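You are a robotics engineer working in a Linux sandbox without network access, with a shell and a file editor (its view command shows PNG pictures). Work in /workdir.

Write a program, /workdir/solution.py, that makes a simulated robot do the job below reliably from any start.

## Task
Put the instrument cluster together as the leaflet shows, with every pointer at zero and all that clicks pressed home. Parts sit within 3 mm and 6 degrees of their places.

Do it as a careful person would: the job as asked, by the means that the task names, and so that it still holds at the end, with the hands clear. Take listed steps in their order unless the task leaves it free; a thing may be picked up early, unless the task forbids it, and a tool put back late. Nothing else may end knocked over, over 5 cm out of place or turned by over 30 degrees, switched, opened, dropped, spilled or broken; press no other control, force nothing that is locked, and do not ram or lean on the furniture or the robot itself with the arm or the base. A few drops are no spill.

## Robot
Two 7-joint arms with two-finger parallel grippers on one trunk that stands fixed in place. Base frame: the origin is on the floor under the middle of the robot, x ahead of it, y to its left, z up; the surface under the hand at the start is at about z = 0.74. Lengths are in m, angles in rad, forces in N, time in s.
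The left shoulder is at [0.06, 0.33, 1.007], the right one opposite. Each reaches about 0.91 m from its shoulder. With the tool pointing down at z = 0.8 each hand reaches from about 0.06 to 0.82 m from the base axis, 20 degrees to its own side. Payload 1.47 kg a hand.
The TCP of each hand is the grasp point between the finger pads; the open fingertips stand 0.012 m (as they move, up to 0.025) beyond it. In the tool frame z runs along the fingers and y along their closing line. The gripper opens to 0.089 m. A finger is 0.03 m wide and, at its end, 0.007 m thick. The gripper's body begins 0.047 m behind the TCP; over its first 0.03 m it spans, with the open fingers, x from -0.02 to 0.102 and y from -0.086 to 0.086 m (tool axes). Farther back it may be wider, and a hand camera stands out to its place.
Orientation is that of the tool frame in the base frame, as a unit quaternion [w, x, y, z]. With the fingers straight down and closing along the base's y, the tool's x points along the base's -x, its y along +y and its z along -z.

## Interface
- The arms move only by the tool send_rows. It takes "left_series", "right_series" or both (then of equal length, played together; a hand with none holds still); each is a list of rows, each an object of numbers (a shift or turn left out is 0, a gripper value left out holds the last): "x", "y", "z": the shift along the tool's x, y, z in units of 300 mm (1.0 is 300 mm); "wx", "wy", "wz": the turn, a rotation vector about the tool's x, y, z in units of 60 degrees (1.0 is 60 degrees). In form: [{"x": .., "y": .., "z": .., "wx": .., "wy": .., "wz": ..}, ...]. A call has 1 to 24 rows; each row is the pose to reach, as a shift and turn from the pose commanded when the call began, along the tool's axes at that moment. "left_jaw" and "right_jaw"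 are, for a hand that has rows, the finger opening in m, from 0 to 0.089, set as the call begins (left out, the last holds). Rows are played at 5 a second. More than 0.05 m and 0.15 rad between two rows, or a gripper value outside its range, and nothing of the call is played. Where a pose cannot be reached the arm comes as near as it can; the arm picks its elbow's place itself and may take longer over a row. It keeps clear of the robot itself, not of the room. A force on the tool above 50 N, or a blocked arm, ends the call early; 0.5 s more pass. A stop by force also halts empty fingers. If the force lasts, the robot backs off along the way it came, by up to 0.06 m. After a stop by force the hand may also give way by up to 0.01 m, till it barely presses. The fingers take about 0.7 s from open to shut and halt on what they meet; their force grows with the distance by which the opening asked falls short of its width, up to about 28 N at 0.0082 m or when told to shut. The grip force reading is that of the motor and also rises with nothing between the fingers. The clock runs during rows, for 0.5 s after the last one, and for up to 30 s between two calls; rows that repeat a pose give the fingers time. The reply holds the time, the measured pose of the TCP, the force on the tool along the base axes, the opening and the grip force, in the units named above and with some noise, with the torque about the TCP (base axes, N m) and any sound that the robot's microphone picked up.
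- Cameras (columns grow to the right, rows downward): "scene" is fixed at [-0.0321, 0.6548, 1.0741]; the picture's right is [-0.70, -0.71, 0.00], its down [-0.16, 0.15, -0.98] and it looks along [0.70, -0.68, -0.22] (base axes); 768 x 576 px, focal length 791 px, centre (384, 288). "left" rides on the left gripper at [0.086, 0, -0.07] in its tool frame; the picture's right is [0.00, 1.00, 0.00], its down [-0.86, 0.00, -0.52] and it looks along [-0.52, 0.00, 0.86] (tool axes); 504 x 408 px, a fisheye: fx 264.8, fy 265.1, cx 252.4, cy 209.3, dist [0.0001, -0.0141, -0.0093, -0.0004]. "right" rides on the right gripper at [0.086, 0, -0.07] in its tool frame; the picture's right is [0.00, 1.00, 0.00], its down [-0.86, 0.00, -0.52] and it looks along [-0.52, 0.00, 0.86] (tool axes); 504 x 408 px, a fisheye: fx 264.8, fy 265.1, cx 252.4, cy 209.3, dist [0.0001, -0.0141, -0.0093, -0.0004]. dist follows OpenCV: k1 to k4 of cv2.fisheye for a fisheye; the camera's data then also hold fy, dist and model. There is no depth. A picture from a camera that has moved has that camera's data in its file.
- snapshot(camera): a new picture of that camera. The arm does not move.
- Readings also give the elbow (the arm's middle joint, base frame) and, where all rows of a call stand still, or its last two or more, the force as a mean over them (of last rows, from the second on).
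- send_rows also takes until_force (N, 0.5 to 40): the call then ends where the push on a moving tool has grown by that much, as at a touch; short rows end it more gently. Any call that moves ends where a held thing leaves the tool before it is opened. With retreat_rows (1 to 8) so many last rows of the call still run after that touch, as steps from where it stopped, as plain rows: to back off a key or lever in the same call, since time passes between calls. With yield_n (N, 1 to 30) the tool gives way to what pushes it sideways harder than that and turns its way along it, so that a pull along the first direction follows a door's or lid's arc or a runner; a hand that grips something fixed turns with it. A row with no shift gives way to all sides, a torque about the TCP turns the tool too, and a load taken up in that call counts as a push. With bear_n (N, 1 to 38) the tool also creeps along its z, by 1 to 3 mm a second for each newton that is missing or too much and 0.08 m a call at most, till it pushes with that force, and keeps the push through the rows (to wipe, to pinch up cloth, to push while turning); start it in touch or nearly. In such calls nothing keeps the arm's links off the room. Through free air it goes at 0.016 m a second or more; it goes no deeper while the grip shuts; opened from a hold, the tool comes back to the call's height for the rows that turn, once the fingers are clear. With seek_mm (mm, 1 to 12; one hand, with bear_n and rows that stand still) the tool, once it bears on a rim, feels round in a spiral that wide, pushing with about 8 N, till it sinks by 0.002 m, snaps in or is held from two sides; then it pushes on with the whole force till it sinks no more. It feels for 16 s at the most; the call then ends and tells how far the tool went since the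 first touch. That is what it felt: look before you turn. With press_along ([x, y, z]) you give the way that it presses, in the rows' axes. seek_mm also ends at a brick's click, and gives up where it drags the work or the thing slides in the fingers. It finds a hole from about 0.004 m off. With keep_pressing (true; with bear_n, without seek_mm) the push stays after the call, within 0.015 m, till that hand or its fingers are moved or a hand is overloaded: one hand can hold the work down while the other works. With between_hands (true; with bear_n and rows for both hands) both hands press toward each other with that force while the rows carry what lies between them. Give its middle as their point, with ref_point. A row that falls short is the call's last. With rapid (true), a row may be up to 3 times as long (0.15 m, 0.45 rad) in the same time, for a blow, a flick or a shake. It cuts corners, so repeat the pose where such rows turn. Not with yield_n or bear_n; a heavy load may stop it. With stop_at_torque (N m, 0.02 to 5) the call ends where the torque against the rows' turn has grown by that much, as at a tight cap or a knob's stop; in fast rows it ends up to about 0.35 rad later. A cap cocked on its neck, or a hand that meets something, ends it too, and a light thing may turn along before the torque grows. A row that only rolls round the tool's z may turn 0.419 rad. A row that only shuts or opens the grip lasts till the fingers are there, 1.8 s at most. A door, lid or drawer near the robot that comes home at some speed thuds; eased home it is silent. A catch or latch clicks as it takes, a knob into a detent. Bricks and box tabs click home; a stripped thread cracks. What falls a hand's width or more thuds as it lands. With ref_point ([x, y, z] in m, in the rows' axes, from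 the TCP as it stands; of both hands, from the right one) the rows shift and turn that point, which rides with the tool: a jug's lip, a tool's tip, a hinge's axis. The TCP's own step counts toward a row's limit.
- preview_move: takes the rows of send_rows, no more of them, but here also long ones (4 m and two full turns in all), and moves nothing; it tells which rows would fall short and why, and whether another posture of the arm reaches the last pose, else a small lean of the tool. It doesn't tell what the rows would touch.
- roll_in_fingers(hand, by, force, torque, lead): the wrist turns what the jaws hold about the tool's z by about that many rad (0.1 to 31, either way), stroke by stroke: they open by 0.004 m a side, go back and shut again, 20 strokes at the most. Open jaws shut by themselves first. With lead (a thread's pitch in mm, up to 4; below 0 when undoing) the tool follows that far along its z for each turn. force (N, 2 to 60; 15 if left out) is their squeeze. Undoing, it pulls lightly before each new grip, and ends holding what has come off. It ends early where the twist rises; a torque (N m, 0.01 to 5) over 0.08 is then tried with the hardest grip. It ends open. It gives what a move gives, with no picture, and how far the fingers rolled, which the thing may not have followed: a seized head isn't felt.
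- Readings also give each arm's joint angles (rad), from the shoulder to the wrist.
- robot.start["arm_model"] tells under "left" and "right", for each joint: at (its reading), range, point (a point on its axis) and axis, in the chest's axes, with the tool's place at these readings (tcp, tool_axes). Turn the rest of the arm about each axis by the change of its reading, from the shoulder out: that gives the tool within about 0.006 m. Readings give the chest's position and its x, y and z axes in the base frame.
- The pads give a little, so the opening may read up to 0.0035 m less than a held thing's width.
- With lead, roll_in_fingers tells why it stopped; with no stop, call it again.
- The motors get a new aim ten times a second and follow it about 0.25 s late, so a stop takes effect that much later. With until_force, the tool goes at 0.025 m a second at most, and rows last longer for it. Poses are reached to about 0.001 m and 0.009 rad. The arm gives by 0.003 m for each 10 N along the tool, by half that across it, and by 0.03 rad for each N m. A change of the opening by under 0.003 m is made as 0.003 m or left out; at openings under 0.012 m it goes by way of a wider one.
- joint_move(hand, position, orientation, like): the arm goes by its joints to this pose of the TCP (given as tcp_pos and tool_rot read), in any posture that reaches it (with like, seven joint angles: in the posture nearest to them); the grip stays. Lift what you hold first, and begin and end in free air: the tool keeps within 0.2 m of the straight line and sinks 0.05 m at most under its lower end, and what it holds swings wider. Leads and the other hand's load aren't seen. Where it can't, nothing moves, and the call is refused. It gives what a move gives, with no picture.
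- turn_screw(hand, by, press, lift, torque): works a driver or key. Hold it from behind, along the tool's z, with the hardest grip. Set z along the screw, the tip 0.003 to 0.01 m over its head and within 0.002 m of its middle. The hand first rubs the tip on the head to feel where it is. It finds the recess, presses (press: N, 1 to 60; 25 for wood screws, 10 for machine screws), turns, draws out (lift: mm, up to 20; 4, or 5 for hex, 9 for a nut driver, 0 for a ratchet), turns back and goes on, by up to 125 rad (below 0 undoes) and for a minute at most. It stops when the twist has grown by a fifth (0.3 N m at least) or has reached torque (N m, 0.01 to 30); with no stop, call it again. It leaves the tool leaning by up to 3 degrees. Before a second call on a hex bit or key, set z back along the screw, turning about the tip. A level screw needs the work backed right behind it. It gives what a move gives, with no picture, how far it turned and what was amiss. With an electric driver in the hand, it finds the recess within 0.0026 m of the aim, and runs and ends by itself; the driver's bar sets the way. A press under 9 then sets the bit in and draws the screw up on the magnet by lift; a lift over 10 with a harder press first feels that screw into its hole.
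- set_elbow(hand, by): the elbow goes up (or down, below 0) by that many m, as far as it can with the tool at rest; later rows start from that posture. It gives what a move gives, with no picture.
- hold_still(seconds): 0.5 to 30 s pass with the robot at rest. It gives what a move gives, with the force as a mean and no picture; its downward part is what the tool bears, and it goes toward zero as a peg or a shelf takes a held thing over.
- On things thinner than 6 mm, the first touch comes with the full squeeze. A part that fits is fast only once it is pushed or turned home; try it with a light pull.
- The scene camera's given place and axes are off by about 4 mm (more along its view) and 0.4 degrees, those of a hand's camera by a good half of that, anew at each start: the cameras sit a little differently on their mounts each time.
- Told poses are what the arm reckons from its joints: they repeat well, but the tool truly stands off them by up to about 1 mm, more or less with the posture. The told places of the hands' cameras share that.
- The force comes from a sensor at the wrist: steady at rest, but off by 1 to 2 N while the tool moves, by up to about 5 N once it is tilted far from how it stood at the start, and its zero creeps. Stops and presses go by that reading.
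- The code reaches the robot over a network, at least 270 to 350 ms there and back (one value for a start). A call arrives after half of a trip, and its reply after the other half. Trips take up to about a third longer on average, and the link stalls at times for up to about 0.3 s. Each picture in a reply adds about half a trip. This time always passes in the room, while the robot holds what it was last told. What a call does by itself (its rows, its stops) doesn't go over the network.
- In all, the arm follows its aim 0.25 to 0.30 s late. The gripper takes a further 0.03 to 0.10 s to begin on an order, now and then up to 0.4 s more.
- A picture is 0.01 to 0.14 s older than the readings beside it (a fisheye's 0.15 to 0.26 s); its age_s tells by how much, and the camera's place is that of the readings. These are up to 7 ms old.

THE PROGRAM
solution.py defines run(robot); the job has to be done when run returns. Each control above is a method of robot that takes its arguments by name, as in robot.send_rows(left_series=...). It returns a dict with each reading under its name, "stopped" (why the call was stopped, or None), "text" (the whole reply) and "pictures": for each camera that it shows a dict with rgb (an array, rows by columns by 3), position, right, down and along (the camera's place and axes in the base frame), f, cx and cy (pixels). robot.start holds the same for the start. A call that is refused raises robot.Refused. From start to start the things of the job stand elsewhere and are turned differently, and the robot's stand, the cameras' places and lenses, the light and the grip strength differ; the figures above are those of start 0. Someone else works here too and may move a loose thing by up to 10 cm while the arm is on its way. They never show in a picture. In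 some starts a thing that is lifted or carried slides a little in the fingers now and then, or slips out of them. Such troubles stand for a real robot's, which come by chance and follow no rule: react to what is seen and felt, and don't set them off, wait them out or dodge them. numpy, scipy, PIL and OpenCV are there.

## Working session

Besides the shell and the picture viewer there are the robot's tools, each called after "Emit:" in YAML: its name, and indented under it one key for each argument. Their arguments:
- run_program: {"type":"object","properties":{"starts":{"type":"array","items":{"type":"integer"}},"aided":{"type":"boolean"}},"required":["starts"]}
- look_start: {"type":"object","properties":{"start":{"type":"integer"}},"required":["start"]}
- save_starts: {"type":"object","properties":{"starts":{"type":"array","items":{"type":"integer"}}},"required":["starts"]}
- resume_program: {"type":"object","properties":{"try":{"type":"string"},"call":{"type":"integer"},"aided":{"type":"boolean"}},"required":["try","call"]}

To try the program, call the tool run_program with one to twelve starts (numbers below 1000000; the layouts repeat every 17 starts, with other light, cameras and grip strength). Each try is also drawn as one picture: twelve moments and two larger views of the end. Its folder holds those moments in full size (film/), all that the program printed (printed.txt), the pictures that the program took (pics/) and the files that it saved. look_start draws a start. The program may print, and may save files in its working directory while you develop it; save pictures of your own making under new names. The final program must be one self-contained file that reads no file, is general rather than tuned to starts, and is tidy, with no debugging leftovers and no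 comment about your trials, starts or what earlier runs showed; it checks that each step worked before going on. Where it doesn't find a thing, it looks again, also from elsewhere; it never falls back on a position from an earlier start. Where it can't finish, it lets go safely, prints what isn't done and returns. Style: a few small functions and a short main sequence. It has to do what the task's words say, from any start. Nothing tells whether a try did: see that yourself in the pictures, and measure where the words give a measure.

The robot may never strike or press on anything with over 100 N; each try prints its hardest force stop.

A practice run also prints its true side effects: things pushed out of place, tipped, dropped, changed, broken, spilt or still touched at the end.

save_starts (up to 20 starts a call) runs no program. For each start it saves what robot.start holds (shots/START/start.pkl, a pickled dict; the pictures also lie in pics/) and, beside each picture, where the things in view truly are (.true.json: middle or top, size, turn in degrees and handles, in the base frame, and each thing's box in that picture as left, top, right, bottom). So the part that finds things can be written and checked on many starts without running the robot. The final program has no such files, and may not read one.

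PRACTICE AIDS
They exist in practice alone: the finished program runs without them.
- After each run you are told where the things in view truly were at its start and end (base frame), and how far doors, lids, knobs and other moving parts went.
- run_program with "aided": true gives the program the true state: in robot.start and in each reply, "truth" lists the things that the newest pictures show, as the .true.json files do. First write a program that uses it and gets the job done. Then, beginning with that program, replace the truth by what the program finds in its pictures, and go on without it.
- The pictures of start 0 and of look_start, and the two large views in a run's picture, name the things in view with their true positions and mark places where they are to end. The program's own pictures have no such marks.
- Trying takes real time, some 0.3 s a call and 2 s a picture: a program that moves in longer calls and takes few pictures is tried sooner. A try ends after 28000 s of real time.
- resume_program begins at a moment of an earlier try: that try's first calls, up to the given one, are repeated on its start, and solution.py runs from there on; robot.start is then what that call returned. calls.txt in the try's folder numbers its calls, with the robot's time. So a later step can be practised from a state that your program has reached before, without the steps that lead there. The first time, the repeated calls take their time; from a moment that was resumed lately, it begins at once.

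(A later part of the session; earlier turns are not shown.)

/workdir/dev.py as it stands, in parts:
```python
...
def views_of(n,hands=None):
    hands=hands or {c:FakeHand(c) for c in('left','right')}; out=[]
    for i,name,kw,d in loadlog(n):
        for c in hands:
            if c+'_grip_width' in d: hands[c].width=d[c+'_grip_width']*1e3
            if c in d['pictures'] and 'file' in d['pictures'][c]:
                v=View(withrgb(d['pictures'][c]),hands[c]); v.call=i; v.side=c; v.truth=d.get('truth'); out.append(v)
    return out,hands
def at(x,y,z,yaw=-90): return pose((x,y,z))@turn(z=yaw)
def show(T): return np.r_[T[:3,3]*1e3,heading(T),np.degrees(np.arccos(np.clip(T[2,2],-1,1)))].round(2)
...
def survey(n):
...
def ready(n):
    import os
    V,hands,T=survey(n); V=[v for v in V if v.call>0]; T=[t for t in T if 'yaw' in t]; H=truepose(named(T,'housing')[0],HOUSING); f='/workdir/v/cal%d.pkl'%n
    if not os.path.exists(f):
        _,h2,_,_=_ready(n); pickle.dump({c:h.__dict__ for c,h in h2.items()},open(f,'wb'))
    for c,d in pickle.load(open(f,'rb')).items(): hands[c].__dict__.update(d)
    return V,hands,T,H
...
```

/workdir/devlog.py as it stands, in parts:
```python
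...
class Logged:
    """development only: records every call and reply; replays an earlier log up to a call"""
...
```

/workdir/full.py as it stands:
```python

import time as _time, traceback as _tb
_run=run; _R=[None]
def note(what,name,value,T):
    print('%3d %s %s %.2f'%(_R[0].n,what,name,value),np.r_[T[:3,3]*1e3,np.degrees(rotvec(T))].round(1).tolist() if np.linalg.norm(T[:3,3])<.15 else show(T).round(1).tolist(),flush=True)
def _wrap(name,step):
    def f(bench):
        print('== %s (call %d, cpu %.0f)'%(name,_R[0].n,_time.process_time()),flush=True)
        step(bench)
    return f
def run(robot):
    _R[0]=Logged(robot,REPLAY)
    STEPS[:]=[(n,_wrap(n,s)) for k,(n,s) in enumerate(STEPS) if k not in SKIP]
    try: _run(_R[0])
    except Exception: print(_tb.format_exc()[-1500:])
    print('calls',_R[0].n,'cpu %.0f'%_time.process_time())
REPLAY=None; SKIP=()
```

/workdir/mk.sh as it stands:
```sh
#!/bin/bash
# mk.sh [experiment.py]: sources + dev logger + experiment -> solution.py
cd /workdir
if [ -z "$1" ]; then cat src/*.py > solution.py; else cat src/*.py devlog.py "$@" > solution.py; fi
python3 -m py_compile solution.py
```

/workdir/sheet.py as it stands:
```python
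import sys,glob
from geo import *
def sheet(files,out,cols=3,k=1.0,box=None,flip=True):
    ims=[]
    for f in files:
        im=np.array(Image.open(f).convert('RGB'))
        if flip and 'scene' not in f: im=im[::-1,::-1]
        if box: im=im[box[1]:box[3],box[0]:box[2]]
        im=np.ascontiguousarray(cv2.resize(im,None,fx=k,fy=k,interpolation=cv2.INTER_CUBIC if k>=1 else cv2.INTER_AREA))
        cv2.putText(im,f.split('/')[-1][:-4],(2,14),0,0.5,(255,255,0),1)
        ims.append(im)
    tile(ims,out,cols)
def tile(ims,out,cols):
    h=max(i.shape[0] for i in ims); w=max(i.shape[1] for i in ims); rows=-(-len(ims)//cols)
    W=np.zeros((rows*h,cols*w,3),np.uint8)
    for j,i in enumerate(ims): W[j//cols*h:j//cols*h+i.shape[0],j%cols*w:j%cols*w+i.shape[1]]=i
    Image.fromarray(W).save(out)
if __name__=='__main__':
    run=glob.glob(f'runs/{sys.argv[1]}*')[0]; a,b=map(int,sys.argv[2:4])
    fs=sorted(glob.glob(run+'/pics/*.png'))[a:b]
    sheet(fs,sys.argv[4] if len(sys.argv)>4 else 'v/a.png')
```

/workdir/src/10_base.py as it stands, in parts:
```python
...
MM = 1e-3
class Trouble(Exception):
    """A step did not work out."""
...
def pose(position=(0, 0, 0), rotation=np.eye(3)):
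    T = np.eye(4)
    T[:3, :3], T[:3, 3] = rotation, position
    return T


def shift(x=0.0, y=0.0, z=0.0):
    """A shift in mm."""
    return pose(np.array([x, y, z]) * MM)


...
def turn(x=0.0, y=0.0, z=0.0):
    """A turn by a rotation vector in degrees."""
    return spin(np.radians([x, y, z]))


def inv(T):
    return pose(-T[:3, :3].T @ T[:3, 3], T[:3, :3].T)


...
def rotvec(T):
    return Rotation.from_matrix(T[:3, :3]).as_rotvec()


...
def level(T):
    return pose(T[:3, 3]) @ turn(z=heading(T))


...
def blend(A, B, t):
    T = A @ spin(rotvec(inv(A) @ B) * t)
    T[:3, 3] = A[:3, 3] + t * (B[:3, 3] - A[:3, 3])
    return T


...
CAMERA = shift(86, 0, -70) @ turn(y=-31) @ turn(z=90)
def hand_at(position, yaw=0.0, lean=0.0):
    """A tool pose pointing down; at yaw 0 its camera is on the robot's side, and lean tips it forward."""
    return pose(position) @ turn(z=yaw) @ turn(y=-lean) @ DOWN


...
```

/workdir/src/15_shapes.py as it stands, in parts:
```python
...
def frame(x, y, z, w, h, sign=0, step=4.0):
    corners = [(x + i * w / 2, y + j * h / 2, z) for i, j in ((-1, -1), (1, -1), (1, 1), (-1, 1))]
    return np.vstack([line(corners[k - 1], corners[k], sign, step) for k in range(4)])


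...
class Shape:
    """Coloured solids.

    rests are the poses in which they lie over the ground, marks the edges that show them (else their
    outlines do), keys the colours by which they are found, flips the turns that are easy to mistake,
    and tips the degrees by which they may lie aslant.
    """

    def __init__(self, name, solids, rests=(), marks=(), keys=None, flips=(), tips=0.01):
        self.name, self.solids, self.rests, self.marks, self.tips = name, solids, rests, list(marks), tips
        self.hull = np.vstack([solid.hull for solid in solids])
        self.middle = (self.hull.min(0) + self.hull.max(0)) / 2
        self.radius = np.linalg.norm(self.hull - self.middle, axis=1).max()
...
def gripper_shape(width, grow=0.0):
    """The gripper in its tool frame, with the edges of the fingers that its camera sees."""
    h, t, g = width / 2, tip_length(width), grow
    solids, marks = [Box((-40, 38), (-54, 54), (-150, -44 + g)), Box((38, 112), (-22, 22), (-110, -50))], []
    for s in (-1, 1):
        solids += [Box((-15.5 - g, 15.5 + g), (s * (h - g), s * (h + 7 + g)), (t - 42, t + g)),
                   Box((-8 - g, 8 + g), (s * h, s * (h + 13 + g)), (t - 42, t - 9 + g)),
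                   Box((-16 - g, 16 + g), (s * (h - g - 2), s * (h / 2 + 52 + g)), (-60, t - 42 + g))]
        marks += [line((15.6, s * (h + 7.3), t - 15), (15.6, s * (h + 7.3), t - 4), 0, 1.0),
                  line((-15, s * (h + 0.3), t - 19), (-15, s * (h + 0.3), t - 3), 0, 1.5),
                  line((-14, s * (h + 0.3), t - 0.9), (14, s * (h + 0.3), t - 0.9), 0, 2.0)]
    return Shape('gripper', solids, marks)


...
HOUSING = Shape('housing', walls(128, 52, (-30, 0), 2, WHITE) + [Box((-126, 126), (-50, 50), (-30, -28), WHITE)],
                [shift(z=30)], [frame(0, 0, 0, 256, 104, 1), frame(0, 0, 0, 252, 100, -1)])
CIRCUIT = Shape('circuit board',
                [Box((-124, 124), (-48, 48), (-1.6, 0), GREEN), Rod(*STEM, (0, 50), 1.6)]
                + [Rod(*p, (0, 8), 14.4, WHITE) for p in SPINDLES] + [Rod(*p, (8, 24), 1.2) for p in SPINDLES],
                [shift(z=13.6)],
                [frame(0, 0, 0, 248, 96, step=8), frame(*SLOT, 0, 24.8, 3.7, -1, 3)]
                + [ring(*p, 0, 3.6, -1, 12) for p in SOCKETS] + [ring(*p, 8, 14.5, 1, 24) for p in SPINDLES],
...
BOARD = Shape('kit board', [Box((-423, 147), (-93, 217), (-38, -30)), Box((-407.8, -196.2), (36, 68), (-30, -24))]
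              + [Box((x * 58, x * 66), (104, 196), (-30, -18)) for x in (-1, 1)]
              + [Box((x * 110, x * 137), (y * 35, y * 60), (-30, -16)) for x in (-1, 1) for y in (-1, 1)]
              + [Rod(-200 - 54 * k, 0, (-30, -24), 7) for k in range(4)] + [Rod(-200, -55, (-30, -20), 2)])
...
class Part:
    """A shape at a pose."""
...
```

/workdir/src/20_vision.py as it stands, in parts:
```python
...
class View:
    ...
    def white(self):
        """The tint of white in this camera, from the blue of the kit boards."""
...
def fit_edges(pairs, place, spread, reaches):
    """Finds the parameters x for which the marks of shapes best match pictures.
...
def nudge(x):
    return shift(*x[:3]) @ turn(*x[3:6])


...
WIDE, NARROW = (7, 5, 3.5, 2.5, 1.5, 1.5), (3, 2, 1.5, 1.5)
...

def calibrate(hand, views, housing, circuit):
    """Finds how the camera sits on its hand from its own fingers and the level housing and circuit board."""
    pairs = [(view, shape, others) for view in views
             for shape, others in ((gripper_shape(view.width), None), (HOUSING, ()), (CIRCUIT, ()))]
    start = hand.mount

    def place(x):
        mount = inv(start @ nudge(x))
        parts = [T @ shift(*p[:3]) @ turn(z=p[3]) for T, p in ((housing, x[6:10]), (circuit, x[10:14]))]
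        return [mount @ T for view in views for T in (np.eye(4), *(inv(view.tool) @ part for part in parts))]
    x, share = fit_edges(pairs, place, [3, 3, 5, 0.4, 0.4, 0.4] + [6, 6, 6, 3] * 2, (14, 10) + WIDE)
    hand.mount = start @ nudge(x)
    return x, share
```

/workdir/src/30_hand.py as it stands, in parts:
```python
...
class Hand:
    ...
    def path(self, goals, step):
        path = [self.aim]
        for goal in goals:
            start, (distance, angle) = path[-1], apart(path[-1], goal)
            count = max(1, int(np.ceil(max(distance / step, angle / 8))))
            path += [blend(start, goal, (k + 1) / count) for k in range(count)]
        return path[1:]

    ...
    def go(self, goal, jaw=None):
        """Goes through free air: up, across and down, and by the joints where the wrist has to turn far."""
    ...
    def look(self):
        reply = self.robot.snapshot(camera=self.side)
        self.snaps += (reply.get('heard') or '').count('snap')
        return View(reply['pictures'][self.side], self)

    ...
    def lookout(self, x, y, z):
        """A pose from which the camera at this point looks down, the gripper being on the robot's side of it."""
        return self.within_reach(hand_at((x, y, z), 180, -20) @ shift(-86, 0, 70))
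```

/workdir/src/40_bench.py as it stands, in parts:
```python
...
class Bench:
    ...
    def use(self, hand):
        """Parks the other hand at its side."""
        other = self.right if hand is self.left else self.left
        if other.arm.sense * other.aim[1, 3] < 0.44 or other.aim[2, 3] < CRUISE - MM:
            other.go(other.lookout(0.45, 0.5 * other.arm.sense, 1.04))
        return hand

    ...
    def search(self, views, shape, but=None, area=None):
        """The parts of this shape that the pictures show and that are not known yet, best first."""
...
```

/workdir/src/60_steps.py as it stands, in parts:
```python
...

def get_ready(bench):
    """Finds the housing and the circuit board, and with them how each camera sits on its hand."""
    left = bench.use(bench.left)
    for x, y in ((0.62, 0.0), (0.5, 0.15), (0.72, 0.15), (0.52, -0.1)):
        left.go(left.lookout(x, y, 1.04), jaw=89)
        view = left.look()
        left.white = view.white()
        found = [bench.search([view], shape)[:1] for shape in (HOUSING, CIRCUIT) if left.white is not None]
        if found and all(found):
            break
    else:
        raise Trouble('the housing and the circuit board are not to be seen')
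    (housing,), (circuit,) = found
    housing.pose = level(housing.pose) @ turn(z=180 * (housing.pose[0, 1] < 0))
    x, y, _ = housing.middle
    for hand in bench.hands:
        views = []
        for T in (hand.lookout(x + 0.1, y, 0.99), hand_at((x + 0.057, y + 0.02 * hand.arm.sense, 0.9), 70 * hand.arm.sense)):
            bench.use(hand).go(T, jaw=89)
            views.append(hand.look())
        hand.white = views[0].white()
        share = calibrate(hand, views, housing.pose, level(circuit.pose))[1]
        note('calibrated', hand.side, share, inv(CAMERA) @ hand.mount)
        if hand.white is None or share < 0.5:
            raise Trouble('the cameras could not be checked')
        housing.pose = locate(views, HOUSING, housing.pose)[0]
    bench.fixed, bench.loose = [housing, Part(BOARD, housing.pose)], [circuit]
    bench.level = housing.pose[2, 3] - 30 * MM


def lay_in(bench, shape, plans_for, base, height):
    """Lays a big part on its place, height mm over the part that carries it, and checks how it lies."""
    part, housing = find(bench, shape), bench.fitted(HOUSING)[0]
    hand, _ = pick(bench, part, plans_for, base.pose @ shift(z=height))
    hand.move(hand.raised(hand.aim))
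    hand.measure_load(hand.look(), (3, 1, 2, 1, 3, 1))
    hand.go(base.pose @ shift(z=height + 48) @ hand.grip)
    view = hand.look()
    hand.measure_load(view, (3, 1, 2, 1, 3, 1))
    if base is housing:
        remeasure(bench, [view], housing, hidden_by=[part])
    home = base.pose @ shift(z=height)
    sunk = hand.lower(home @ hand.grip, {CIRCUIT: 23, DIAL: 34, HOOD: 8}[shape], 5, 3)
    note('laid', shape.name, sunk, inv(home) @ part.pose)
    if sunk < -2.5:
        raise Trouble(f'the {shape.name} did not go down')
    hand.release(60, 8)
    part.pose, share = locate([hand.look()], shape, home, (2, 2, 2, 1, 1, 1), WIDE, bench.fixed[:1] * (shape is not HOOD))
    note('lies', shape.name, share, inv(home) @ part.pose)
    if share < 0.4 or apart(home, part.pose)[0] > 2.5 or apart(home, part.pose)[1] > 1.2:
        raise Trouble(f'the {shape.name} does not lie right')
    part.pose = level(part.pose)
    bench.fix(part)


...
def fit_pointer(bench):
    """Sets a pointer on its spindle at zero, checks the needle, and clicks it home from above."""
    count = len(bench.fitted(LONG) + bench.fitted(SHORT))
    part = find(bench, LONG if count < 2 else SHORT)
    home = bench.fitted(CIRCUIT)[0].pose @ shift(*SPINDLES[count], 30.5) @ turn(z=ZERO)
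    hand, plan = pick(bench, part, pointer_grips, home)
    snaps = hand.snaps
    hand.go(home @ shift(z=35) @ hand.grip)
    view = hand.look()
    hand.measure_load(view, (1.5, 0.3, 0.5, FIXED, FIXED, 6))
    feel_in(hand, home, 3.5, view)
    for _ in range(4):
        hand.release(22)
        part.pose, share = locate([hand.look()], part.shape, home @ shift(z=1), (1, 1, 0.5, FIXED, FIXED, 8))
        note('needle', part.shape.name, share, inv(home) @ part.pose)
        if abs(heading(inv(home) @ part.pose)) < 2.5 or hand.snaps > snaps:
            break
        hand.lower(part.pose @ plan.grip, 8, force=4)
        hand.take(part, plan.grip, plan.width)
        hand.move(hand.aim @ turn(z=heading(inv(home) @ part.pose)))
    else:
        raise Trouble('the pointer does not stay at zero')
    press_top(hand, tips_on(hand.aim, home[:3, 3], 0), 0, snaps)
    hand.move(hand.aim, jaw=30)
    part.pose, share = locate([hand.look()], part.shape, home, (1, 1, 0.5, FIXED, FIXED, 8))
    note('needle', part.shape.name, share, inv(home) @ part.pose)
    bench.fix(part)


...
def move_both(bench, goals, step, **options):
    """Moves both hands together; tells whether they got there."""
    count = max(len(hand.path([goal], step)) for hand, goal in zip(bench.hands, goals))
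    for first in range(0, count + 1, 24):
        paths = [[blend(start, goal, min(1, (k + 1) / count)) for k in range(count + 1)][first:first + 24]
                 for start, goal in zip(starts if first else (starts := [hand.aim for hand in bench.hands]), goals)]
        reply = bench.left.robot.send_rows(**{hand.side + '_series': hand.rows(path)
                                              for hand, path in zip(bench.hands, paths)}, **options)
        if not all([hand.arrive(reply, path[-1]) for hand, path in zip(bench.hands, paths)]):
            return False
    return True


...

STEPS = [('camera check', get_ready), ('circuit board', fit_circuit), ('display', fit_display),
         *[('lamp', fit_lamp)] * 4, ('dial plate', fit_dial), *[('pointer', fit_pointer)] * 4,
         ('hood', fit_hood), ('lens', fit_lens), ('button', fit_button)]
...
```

```bash
cd /workdir; python3 - <<'E'
p='src/60_steps.py'
s=open(p).read()
old=s[s.index("    count = max(len(hand.path([goal], step))"):s.index("        reply = bench.left.robot.send_rows(")]
new='''    count = max(len(hand.path([goal], step)) for hand, goal in zip(bench.hands, goals))
    whole = [[blend(hand.aim, goal, min(1, (k + 1) / count)) for k in range(count + 1)]
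             for hand, goal in zip(bench.hands, goals)]
    for first in range(0, count + 1, 24):
        paths = [path[first:first + 24] for path in whole]
'''
s=s.replace(old,new)
open(p,'w').write(s)
E
./mk.sh full.py && echo ok; cat dev.py; cat lp.py; cat pr.sh; cat geo.py | head -60; ls runs | tail -5
```

```text
ok
"""offline helpers: exec the sources, rebuild views from logs"""
import glob,sys,types
import numpy as np
from PIL import Image
import geo
from geo import loadlog,withrgb,rundir
from sheet import tile
np.set_printoptions(suppress=True,precision=3,linewidth=200)
for _f in sorted(glob.glob('/workdir/src/*.py')): exec(compile(open(_f).read(),_f,'exec'))
def note(*a): pass
class FakeHand:
    def __init__(s,side): s.side=side; s.mount=CAMERA; s.width=88.9; s.white=None
def views_of(n,hands=None):
    hands=hands or {c:FakeHand(c) for c in('left','right')}; out=[]
    for i,name,kw,d in loadlog(n):
        for c in hands:
            if c+'_grip_width' in d: hands[c].width=d[c+'_grip_width']*1e3
            if c in d['pictures'] and 'file' in d['pictures'][c]:
                v=View(withrgb(d['pictures'][c]),hands[c]); v.call=i; v.side=c; v.truth=d.get('truth'); out.append(v)
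    return out,hands
def at(x,y,z,yaw=-90): return pose((x,y,z))@turn(z=yaw)
def show(T): return np.r_[T[:3,3]*1e3,heading(T),np.degrees(np.arccos(np.clip(T[2,2],-1,1)))].round(2)
def overlay(v,items,k=3,crop=None,gamma=0.75):
    im=cv2.resize((255*(v.rgb/255)**gamma).astype(np.uint8),None,fx=k,fy=k,interpolation=cv2.INTER_CUBIC); px=[]
    for j,(shape,T) in enumerate(items):
        C=inv(v.camera)@T; E=shape.edges(inv(C)[:3,3]); P=apply(C,E[:,:3]); ok=v.shows(P)
        for u,o in zip(v.project(P),ok):
            cv2.circle(im,(int((u[0]+.5)*k),int((u[1]+.5)*k)),1,[(255,0,0),(255,255,0),(0,255,255),(255,0,255)][j%4] if o else (90,90,255),-1)
        px.append(v.project(P).mean(0))
    if crop:
        im=np.pad(im,((crop,crop),(crop,crop),(0,0))); c=np.clip((px[0]*k).astype(int),0,[504*k,408*k])+crop; im=im[c[1]-crop//2:c[1]+crop//2,c[0]-crop//2:c[0]+crop//2]
    return np.ascontiguousarray(im[::-1,::-1])
import pickle
def survey(n):
    d=glob.glob('/workdir/runs/01[67]_start%d'%n)[0]; f=open(d+'/log.pkl','rb'); hands={c:FakeHand(c) for c in('left','right')}; V=[]; truth={}
    while True:
        try: i,name,kw,r=pickle.load(f)
        except EOFError: break
        for t in r.get('truth') or []: truth[(t['name'],tuple(t['centre']))]=t
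        for c in hands:
            if c in r['pictures']:
                p=dict(r['pictures'][c]); p['rgb']=np.array(Image.open(d+'/lp/'+p['key']).convert('RGB')); v=View(p,hands[c]); v.call=i; v.side=c; V.append(v)
    return V,hands,list(truth.values())
def named(truth,word): return [t for t in truth if word in t['name']]
def zoomed(v,P,size=40,px=200):
    g=(np.arange(px)+.5)*size/px-size/2
    W=np.array(P)+np.stack(np.broadcast_arrays(-g[:,None],-g[None,:],0),-1)*MM
    return np.clip(sample(v.rgb,v.project(apply(inv(v.camera),W)),cv2.INTER_CUBIC),0,255).astype(np.uint8)
def best_view(V,P):
    def cost(v):
        c=apply(inv(v.camera),np.array([P])); return np.linalg.norm(c)/max(unit(c)[0,2],.1)+(0 if v.shows(c)[0] else 9)
    return min(V,key=cost)

def off(A,B):
    D=inv(A)@B; return np.r_[D[:3,3]*1e3,np.degrees(rotvec(D))].round(2)
def truepose(t,shape):
    return pose(t['centre'])@turn(z=t['yaw'])@pose(-shape.middle)
def _ready(n):
    "survey views of a layout with calibrated, white balanced hands"
    V,hands,T=survey(n); V=[v for v in V if v.call>0]; H=truepose(named(T,'housing')[0],HOUSING)
    for c,h in hands.items():
        W=[v for v in V if v.side==c]; h.white=W[-2].white(); h.cal=calibrate(h,W[-2:],H,H@shift(0,150,-16.4))
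        h.housing=locate(W[-2:],HOUSING,H)[0]
    return V,hands,T,H

def ready(n):
    import os
    V,hands,T=survey(n); V=[v for v in V if v.call>0]; T=[t for t in T if 'yaw' in t]; H=truepose(named(T,'housing')[0],HOUSING); f='/workdir/v/cal%d.pkl'%n
    if not os.path.exists(f):
        _,h2,_,_=_ready(n); pickle.dump({c:h.__dict__ for c,h in h2.items()},open(f,'wb'))
    for c,d in pickle.load(open(f,'rb')).items(): hands[c].__dict__.update(d)
    return V,hands,T,H
def patchview(v,shape,T,size=None,px=240,extra=()):
    "a zoomed view with the outline of the painted shape"
    c=apply(inv(v.camera)@T,shape.middle); half=size or shape.radius/MM+6
    across=unit(np.cross((0,1,0),c)); F=pose(c,np.transpose([-across,-np.cross(unit(c),across),unit(c)])); st=np.linspace(-half,half,px); P=apply(F,grid(st,st))
    im=np.clip(255*(np.maximum(sample(v.rgb,v.project(P),cv2.INTER_CUBIC),0)/255)**.8,0,255).astype(np.uint8)
    for k,(sh,W) in enumerate([(shape,T),*extra]):
        I=inv(W)@v.camera; d,paint=sh.cast(I[:3,3],unit(P)@I[:3,:3].T)
        e=(paint!=np.roll(paint,1,0))|(paint!=np.roll(paint,1,1)); im[e]=[(255,0,0),(255,255,0),(0,255,255)][k%3]
    return im
def label(im,t): cv2.putText(im,str(t),(2,12),0,.42,(255,255,0),1); return im
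"""lp.py RUN call,call,... [k] [x0 y0 x1 y1]: sheet of logged pictures (turned 180)"""
import sys,glob
from sheet import sheet
from geo import rundir
r=rundir(int(sys.argv[1])); fs=sorted(glob.glob(r+'/lp/*.png'))
if '-' in sys.argv[2]:
    a,b=map(int,sys.argv[2].split('-')); fs=[f for f in fs if a<=int(f.split('/')[-1].split('_')[0])<=b]
else: fs=[f for c in sys.argv[2].split(',') for f in fs if int(f.split('/')[-1].split('_')[0])==int(c)]
k=float(sys.argv[3]) if len(sys.argv)>3 else 1; box=list(map(int,sys.argv[4:8])) or None
w=(box[2]-box[0] if box else 504)*k
sheet(fs,'v/a.png',cols=max(1,min(len(fs),int(1560//w))),k=k,box=box); print([f.split('/')[-1][:9] for f in fs])
#!/bin/bash
# pr.sh RUN : printed text after the last ----- mark
awk '/^-----/{n=NR} {a[NR]=$0} END{for(i=n+1;i<=NR;i++)print a[i]}' /workdir/runs/$(printf %03d $1)_*/printed.txt | sed 's/[a-z]* joints allow a turn[^]]*]//; s/the force on the tool changed by.*//' | cut -c1-${2:-220}
import numpy as np, cv2, json, pickle
from PIL import Image
def loadpic(path):
    p=json.load(open(path.replace('.png','.json')))
    p={k:(np.array(v) if isinstance(v,list) else v) for k,v in p.items()}
    p['rgb']=np.array(Image.open(path).convert('RGB'))
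    return p
def camR(p): return np.array([p['right'],p['down'],p['along']],float)
def project(p,P):
    P=np.asarray(P,float); c=(P-p['position'])@camR(p).T
    if 'dist' in p:
        r=np.hypot(c[...,0],c[...,1]); th=np.arctan2(r,c[...,2]); k=p['dist']; t2=th*th
        d=th*(1+t2*(k[0]+t2*(k[1]+t2*(k[2]+t2*k[3]))))/np.maximum(r,1e-12)
        return np.stack([p['cx']+p['f']*c[...,0]*d,p['cy']+p['fy']*c[...,1]*d],-1)
    return np.stack([p['cx']+p['f']*c[...,0]/c[...,2],p['cy']+p['f']*c[...,1]/c[...,2]],-1)
def ray(p,uv):
    uv=np.asarray(uv,float)
    x=(uv[...,0]-p['cx'])/p['f']; y=(uv[...,1]-p['cy'])/p.get('fy',p['f'])
    if 'dist' in p:
        d=np.hypot(x,y); th=d.copy(); k=p['dist']
        for _ in range(12):
            t2=th*th; th=d/(1+t2*(k[0]+t2*(k[1]+t2*(k[2]+t2*k[3]))))
        s=np.sin(th)/np.maximum(d,1e-12); c=np.stack([x*s,y*s,np.cos(th)],-1)
    else:
        c=np.stack([x,y,np.ones_like(x)],-1); c/=np.linalg.norm(c,axis=-1,keepdims=True)
    return c@camR(p)
def onplane(p,uv,z):
    d=ray(p,uv); t=(z-p['position'][2])/d[...,2]
    return p['position']+d*t[...,None]
def tri(obs):
    A=np.zeros((3,3)); b=np.zeros(3)
    for p,uv in obs:
        d=ray(p,uv); M=np.eye(3)-np.outer(d,d); A+=M; b+=M@p['position']
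    X=np.linalg.solve(A,b)
    return X,[float(np.linalg.norm(project(p,X)-uv)) for p,uv in obs]
def warp(p,origin,u,v,w,h,res,interp=cv2.INTER_CUBIC):
    """picture of the plane origin+a*u+b*v, centred, a to the right, b down"""
    a=(np.arange(int(w/res))+.5)*res-w/2; b=(np.arange(int(h/res))+.5)*res-h/2
    P=np.asarray(origin,float)+a[None,:,None]*np.asarray(u,float)+b[:,None,None]*np.asarray(v,float)
    uv=project(p,P).astype(np.float32)
    return cv2.remap(p['rgb'],uv[...,0],uv[...,1],interp)
def zoom(p,P,size=0.04,px=360,up=(0,0,1)):
    """virtual pinhole view centred at P, size m wide at P"""
    P=np.asarray(P,float); d=P-p['position']; d/=np.linalg.norm(d)
    r=np.cross(d,up); r/=np.linalg.norm(r); dn=np.cross(d,r)
    return warp(p,P,r,dn,size,size,size/px)
import glob
def rundir(n): return sorted(glob.glob(f'/workdir/runs/{n:03d}_*'))[0]
def loadlog(n):
    out=[]; f=open(rundir(n)+'/log.pkl','rb')
    while True:
        try: out.append(pickle.load(f))
        except EOFError: break
    files=sorted(glob.glob(rundir(n)+'/pics/*.png')); q={c:[x for x in files if x.endswith(c+'.png')] for c in('left','right','scene')}
    for i,name,kw,d in out:
        for c,p in d['pictures'].items():
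            if 'key' in p: p['file']=glob.glob('/workdir/runs/*/lp/'+p['key'])[0]
            elif q[c]: p['file']=q[c].pop(0)
    return out
def withrgb(p):
017_start0
017_start13
017_start14
017_start15
017_start16
```

Emit:
run_program:
  starts: [0]
  aided: true

```text
start 0: the program ran to its end; ended at 104 s after 47 calls; force stops 0; side effects: none; picture: runs/018_start0/film.png
truly, at the start (base frame, m): cluster circuit board middle [0.653, -0.08, 0.786], turned -90.0 degrees; dial plate middle [0.653, 0.205, 0.763], turned -90.0 degrees; blue dial lamp middle [0.532, 0.091, 0.754], turned -98.0 degrees; blue dial lamp middle [0.734, 0.271, 0.746], turned -10.0 degrees; mileage display middle [0.534, 0.339, 0.756], turned 18.0 degrees; long orange pointer middle [0.494, 0.129, 0.759], turned -90.0 degrees; long orange pointer middle [0.494, 0.237, 0.759], turned -90.0 degrees; short orange pointer middle [0.5, 0.177, 0.759], turned -90.0 degrees; short orange pointer middle [0.5, 0.285, 0.759], turned -90.0 degrees; black cluster hood middle [0.487, -0.408, 0.759], turned -96.0 degrees; clear cluster lens middle [0.634, -0.424, 0.763], turned -96.0 degrees; red trip button middle [0.42, -0.009, 0.754], turned -32.0 degrees; cluster housing middle [0.503, -0.08, 0.763], turned -90.0 degrees; wide blue kit board middle [0.565, 0.058, 0.75], turned -90.0 degrees; small blue kit board middle [0.554, -0.415, 0.753], turned -96.0 degrees
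truly, at the end (base frame, m): cluster circuit board middle [0.653, -0.08, 0.786], turned -90.0 degrees; dial plate middle [0.653, 0.205, 0.763], turned -90.0 degrees; blue dial lamp middle [0.532, 0.091, 0.754], turned -98.0 degrees; blue dial lamp middle [0.728, 0.155, 0.746], turned -29.0 degrees; blue dial lamp middle [0.73, 0.202, 0.746], turned -60.0 degrees; blue dial lamp middle [0.734, 0.271, 0.746], turned -10.0 degrees; mileage display middle [0.534, 0.339, 0.756], turned 18.0 degrees; long orange pointer middle [0.494, 0.129, 0.759], turned -90.0 degrees; long orange pointer middle [0.494, 0.237, 0.759], turned -90.0 degrees; short orange pointer middle [0.5, 0.177, 0.759], turned -90.0 degrees; short orange pointer middle [0.5, 0.285, 0.759], turned -90.0 degrees; black cluster hood middle [0.487, -0.408, 0.759], turned -96.0 degrees; clear cluster lens middle [0.634, -0.424, 0.763], turned -96.0 degrees; red trip button middle [0.42, -0.009, 0.754], turned -32.0 degrees; small blue kit board middle [0.554, -0.415, 0.753], turned -96.0 degrees
== camera check (call 0, cpu 1)
  5 found housing 0.56 [503.9, -102.2, 771.9, 90.3, 0.0]
  5 found circuit board 0.70 [653.7, -78.1, 755.7, -89.7, 0.3]
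 11 calibrated left 0.25 [0.1, 0.4, -0.5, 0.2, 0.3, -0.1]
camera check: the cameras could not be checked
== camera check (call 14, cpu 4)
 16 found housing 0.62 [505.0, -80.2, 772.8, 90.4, 0.0]
 16 found circuit board 0.69 [654.8, -79.0, 756.9, -89.5, 0.2]
 22 calibrated left 0.27 [0.5, 0.7, -1.1, 0.3, 0.1, -0.1]
camera check: the cameras could not be checked
== camera check (call 25, cpu 7)
 27 found housing 0.57 [505.1, -102.7, 773.8, 90.2, 0.0]
 27 found circuit board 0.69 [654.7, -78.6, 757.3, -89.6, 0.1]
 33 calibrated left 0.26 [0.4, 1.5, -1.9, 0.4, 0.2, -0.0]
camera check: the cameras could not be checked
== camera check (call 36, cpu 9)
 38 found housing 0.57 [504.9, -102.4, 774.0, 90.3, 0.0]
 38 found circuit board 0.69 [654.6, -79.0, 758.4, -89.6, 0.3]
 44 calibrated left 0.27 [0.3, 1.8, -3.2, 0.3, 0.3, -0.0]
camera check: the cameras could not be checked
Not done: camera check, circuit board, display, lamp, lamp, lamp, lamp, dial plate, pointer, pointer, pointer, pointer, hood, lens, button
calls 47 cpu 12
```

```bash
cd /workdir; python3 lp.py 18 0-22; cat old/e11.py | head -50
```

```text
['000_left_', '000_right', '000_scene', '005_left_', '007_left_', '011_left_', '016_left_', '018_left_', '022_left_']
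def eye_at(h,p,yaw=180,leans=(20,10,30,0)):
    for lean in leans:
        T=pose(p)@turn(z=yaw)@turn(y=lean)@DOWN@shift(-86,0,70)
        if h.arm.posture(T) is not None: return T
    print('no pose',p)
def run(robot):
    robot=Logged(robot)
    L,R=Hand(robot,'left'),Hand(robot,'right')
    x,y,z=[t for t in robot.start['truth'] if t['name']=='cluster housing'][0]['centre']
    R.travel(eye_at(R,(0.42,-0.40,1.04))); robot.hold_still(seconds=.5); R.look()
    R.move(eye_at(R,(0.66,-0.40,1.04)),step=45,rest=2); R.look()
    first=True
    for dx,dy in ((-30,360),(100,360),(230,360),(200,110),(-30,110)):
        T=eye_at(L,(x+dx*MM,y+dy*MM,0.99))
        if first: L.travel(T); robot.hold_still(seconds=.5)
        else: L.move(T,step=45,rest=2)
        first=False; L.look()
    for h,o,s in ((L,R,1),(R,L,-1)):
        if h is R: L.move(eye_at(L,(0.5,0.45,1.04)),step=45)
        h.move(eye_at(h,(x+0.10,y,0.99)),step=45,rest=2); h.look()
        h.travel(hand_at((x+.057,y+s*.02,.90),s*70)); robot.hold_still(seconds=.5); h.look()
```

View /workdir/v/a.png

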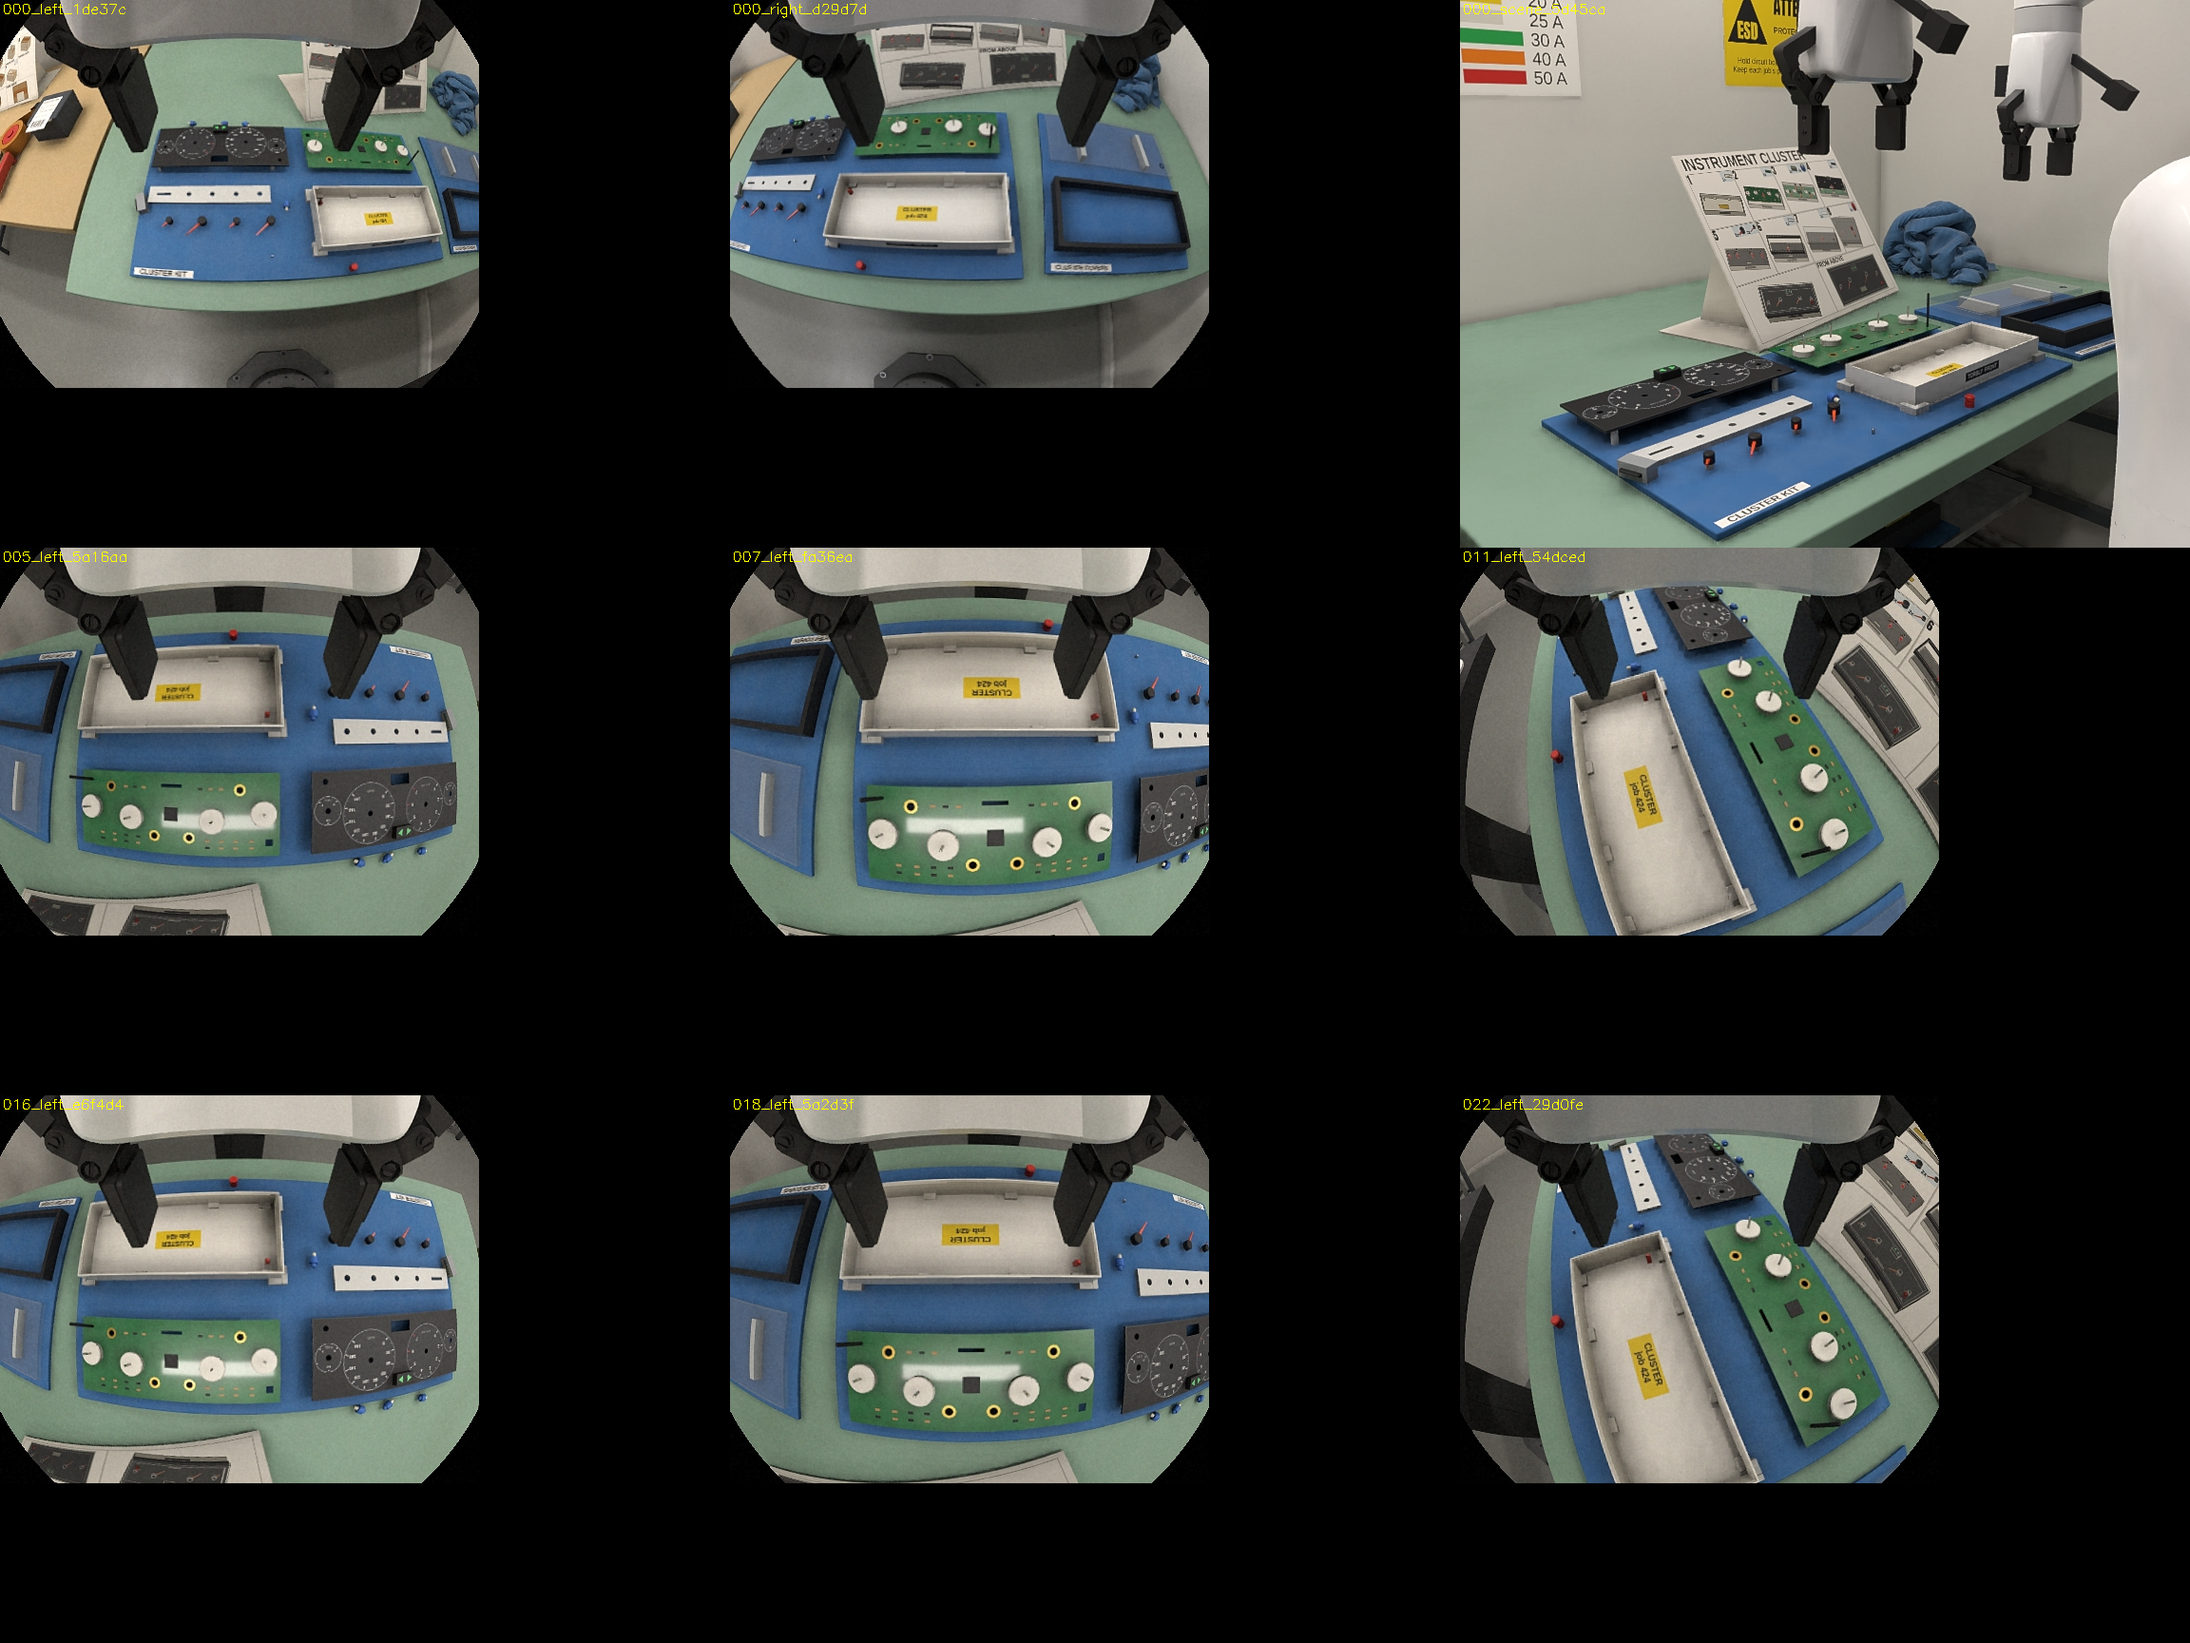

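```bash
cd /workdir; cat > t15.py <<'E'
from dev import *
V,hands=views_of(18); V={v.call:v for v in V if v.side=='left'}
h=hands['left']; h.white=V[5].white()
H=at(.503,-.080,.778); C=at(.653,-.080,.7616)
for dz,dy in ((0,0),(-3,0),(-6,0),(0,-20)):
    h.mount=CAMERA
    x,s=calibrate(h,[V[18],V[22]],shift(0,dy,dz)@H,shift(0,0,dz)@C); print(dz,dy,x,s)
h.mount=CAMERA
for v in (V[18],V[22]):
    x,s=fit_edges([(v,gripper_shape(v.width),None)],lambda x:[inv(CAMERA@nudge(x))],[3,3,5,.4,.4,.4],(14,10)+WIDE); print(x,s)
for n in range(17): print(n,[ (h.cal[0][:6].round(1),round(h.cal[1],2)) for h in ready(n)[1].values()])
E
python3 t15.py
```

```text
0 0 [ 0.122  0.001 -0.362  0.204  0.201 -0.249  0.496  1.524 -5.536  0.544 -1.222  1.262 -5.528  0.662] 0.2616680475006904
-3 0 [ 0.095 -0.013 -0.35   0.203  0.209 -0.258  0.516  1.53  -2.549  0.555 -1.241  1.272 -2.548  0.679] 0.2613918806959403
-6 0 [ 0.089 -0.013 -0.368  0.202  0.211 -0.265  0.526  1.532  0.469  0.562 -1.248  1.273  0.468  0.684] 0.2608395470864402
0 -20 [ 0.077  0.005 -0.386  0.205  0.201 -0.283  6.718  1.853 -5.321  0.565 -1.284  1.268 -5.411  0.699] 0.25242315148158406
[ 0.51  -0.502  0.629 -0.142 -0.172 -0.283] 0.1501937984496124
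[ 0.098  0.276 -0.853  0.156 -0.041 -0.629] 0.15180878552971577
0 [(array([ 1.1,  1.4, -5.5, -0. ,  0.1,  0.3]), np.float64(0.98)), (array([ 0.8, -0.6, -0.1, -0.2,  0.1, -0.1]), np.float64(0.97))]
1 [(array([-1.4,  2. , -1.5, -0.1, -0.1,  0. ]), np.float64(0.91)), (array([-1.8, -2.2,  2.1, -0.3,  0.1, -0.2]), np.float64(0.95))]
2 [(array([-0.9, -0.2, -0.1, -0. ,  0.2,  0.4]), np.float64(0.97)), (array([ 1.3,  2.7, -0.8,  0.1,  0.2, -0.1]), np.float64(0.98))]
3 [(array([ 1.2, -0.1, -0.4,  0.2,  0.2,  0.1]), np.float64(0.92)), (array([-1.5, -1. , -2.9, -0.1,  0. , -0.2]), np.float64(0.94))]
4 [(array([-1. ,  1.6,  1.6, -0. , -0.1, -0.1]), np.float64(0.91)), (array([ 2. ,  1.5,  3.1, -0.1,  0.2, -0. ]), np.float64(0.96))]
5 [(array([ 3. ,  2.4, -2.7, -0. ,  0.1, -0.1]), np.float64(0.89)), (array([-0.4,  2.1,  2.9,  0. ,  0.1, -0.1]), np.float64(0.96))]
6 [(array([ 0.3, -1. , -6.4, -0.1,  0.1,  0.1]), np.float64(0.73)), (array([-0.6,  2.4, -3. , -0.2,  0.2, -0. ]), np.float64(0.82))]
7 [(array([ 1.5,  1. ,  3.6, -0.1,  0.2, -0. ]), np.float64(0.97)), (array([ 2.6, -3.3, -2.6, -0. , -0.2, -0. ]), np.float64(0.92))]
8 [(array([-0.9,  1.7,  5.6, -0. ,  0.3, -0. ]), np.float64(0.97)), (array([ 0. ,  1.2,  3. , -0. , -0.1,  0.2]), np.float64(0.97))]
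9 [(array([-0.6,  1.2,  0.7, -0.4,  0.2, -0. ]), np.float64(0.97)), (array([1.5, 0.5, 2. , 0.1, 0.2, 0.1]), np.float64(0.95))]
10 [(array([-1.3,  1.1, -2.2, -0. ,  0.2,  0. ]), np.float64(0.96)), (array([1. , 0.5, 4.1, 0.2, 0.4, 0. ]), np.float64(0.95))]
11 [(array([-0.3, -0.5,  3. ,  0.1, -0.3,  0.2]), np.float64(0.9)), (array([-1. , -1.5,  5.2, -0.2,  0.3, -0.2]), np.float64(0.8))]
12 [(array([ 1.9,  0.8, -2.9, -0.2, -0. ,  0.2]), np.float64(0.94)), (array([-0.1, -1. , -5.2,  0. ,  0.2, -0.2]), np.float64(0.89))]
13 [(array([-0.6, -1. , -0.2, -0. , -0.2, -0.3]), np.float64(0.9)), (array([-0.1,  3. , -2. , -0. ,  0.2, -0. ]), np.float64(0.97))]
14 [(array([ 0.2, -1.4, -1.3, -0.2,  0.1, -0.1]), np.float64(0.95)), (array([-0.4,  0.6,  5.7, -0.3,  0.1, -0.2]), np.float64(0.97))]
15 [(array([-2.4, -0.7,  0.4, -0.1,  0.1, -0.1]), np.float64(0.88)), (array([ 0.9, -1.8,  4.3, -0.2,  0.5, -0.1]), np.float64(0.87))]
16 [(array([-0.1, -1.3, -0.4, -0.1,  0.2, -0. ]), np.float64(0.98)), (array([ 2.1,  1.3, -4. , -0.1,  0.1, -0.1]), np.float64(0.94))]
```

```bash
cd /workdir; python3 - <<'E'
import re
def sub(p,a,b):
    s=open(p).read(); assert s.count(a)==1,(p,a,s.count(a)); open(p,'w').write(s.replace(a,b))
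sub('src/15_shapes.py',"return Shape('gripper', solids, marks)","return Shape('gripper', solids, marks=marks)")
sub('src/15_shapes.py',"frame(0, 0, 0, 252, 100, -1)])","frame(0, 0, 0, 252, 100, -1)],\n                flips=[shift(-18), shift(18)])")
sub('src/15_shapes.py',"flips the turns that are easy to mistake","flips the moves that are easy to mistake")
s=open('src/20_vision.py').read()
s=s[:s.index('def calibrate')]+'''def calibrate(hand, views, parts):
    """Finds how the camera sits on its hand from its own fingers and from level parts; returns how well all fits."""
    pairs = [pair for view in views
             for pair in [(view, gripper_shape(view.width), None)] + [(view, part.shape, ()) for part in parts]]

    def poses(x):
        return [level(part.pose) @ shift(*p[:3]) @ turn(z=p[3]) for part, p in zip(parts, x[6:].reshape(-1, 4))]

    def place(x):
        mount = inv(CAMERA @ nudge(x))
        return [mount @ T for view in views for T in (np.eye(4), *(inv(view.tool) @ T for T in poses(x)))]
    x, share = fit_edges(pairs, place, [3, 3, 5, 0.4, 0.4, 0.4] + [6, 6, 6, 3] * len(parts), (14, 10) + WIDE)
    hand.mount = CAMERA @ nudge(x)
    for part, T in zip(parts, poses(x)):
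        part.pose = T
    return share
'''
open('src/20_vision.py','w').write(s)
s=open('src/60_steps.py').read()
a,b=s.index('def get_ready'),s.index('def lay_in')
s=s[:a]+'''def sight_kit(bench, hand, places):
    """Looks from these places till the housing and the circuit board are seen; returns them and the picture."""
    for x, y, z in places:
        bench.use(hand).go(hand.lookout(x, y, z), jaw=89)
        view = hand.look()
        hand.white = view.white()
        if hand.white is not None:
            calibrate(hand, [view], [])
            parts = [part for shape in (HOUSING, CIRCUIT) for part in bench.search([view], shape)[:1]]
            if len(parts) == 2:
                return parts, view
    raise Trouble('the housing and the circuit board are not to be seen')


def get_ready(bench):
    """Finds the housing and the circuit board, and with them how each camera sits on its hand."""
    (housing, _), _ = sight_kit(bench, bench.left, [(x, y, 1.04) for x in (0.62, 0.52, 0.72) for y in (0, 0.15, -0.1)])
    x, y, _ = housing.middle
    for hand in bench.hands:
        (housing, circuit), view = sight_kit(bench, hand, [(x + 0.1, y + j, 0.99) for j in (0, 0.04, -0.04)])
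        hand.go(hand_at((x + 0.057, y + 0.02 * hand.arm.sense, 0.9), 70 * hand.arm.sense))
        share = calibrate(hand, [view, hand.look()], [housing, circuit])
        note('calibrated', hand.side, share, inv(CAMERA) @ hand.mount)
        if share < 0.6:
            raise Trouble('the cameras could not be checked')
    housing.pose = housing.pose @ turn(z=180 * (housing.pose[0, 1] < 0))
    bench.fixed, bench.level = [housing, Part(BOARD, housing.pose)], housing.pose[2, 3] - 30 * MM
    bench.survey(thorough=False)


'''+s[b:]
open('src/60_steps.py','w').write(s)
E
cat > full.py <<'E'

import time as _time, traceback as _tb
_run=run; _R=[None]; _N=[None]
def _say(t): _N[0].write(t+'\n'); _N[0].flush()
_print=print
def print(*a,**k):
    t=' '.join(map(str,a)); _say('%3d !! '%_R[0].n+t); _print('%d '%_R[0].n+t,flush=True)
def note(what,name,value,T):
    _say('%3d %s %s %.2f '%(_R[0].n,what,name,value)+' '.join('%g'%x for x in (np.r_[T[:3,3]*1e3,np.degrees(rotvec(T))] if np.linalg.norm(T[:3,3])<.15 else show(T)).round(1)+0))
def _wrap(name,step):
    def f(bench):
        _say('== %s (call %d, cpu %.0f)'%(name,_R[0].n,_time.process_time()))
        step(bench)
    return f
def run(robot):
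    _N[0]=open('notes.txt','w'); _R[0]=Logged(robot,REPLAY)
    STEPS[:]=[(n,_wrap(n,s)) for k,(n,s) in enumerate(STEPS) if k not in SKIP]
    if TRIES: globals()['ATTEMPTS']=TRIES
    try: _run(_R[0])
    except Exception: print(_tb.format_exc()[-900:])
    print('cpu %.0f'%_time.process_time())
REPLAY=None; SKIP=(); TRIES=None
E
python3 - <<'E'
def sub(p,a,b):
    s=open(p).read(); assert s.count(a)==1,(p,a,s.count(a)); open(p,'w').write(s.replace(a,b))
sub('/workdir/src/60_steps.py',"        for _ in range(4):\n            try:","        for _ in range(ATTEMPTS):\n            try:")
sub('/workdir/src/60_steps.py',"STEPS = [","ATTEMPTS = 4\nSTEPS = [")
E
cat > ed.py <<'E'
def sub(p,a,b):
    p='/workdir/'+p; s=open(p).read(); assert s.count(a)==1,(p,a,s.count(a)); open(p,'w').write(s.replace(a,b))
def between(p,a,b,new):
    "replaces the text from a up to (not including) b; b None: to the end"
    p='/workdir/'+p; s=open(p).read(); assert s.count(a)==1,(p,a,s.count(a)); i=s.index(a); j=len(s) if b is None else s.index(b,i+1); open(p,'w').write(s[:i]+new+s[j:])
E
echo "TRIES=2" > x.py; ./mk.sh full.py x.py && echo ok
```

```text
ok
```

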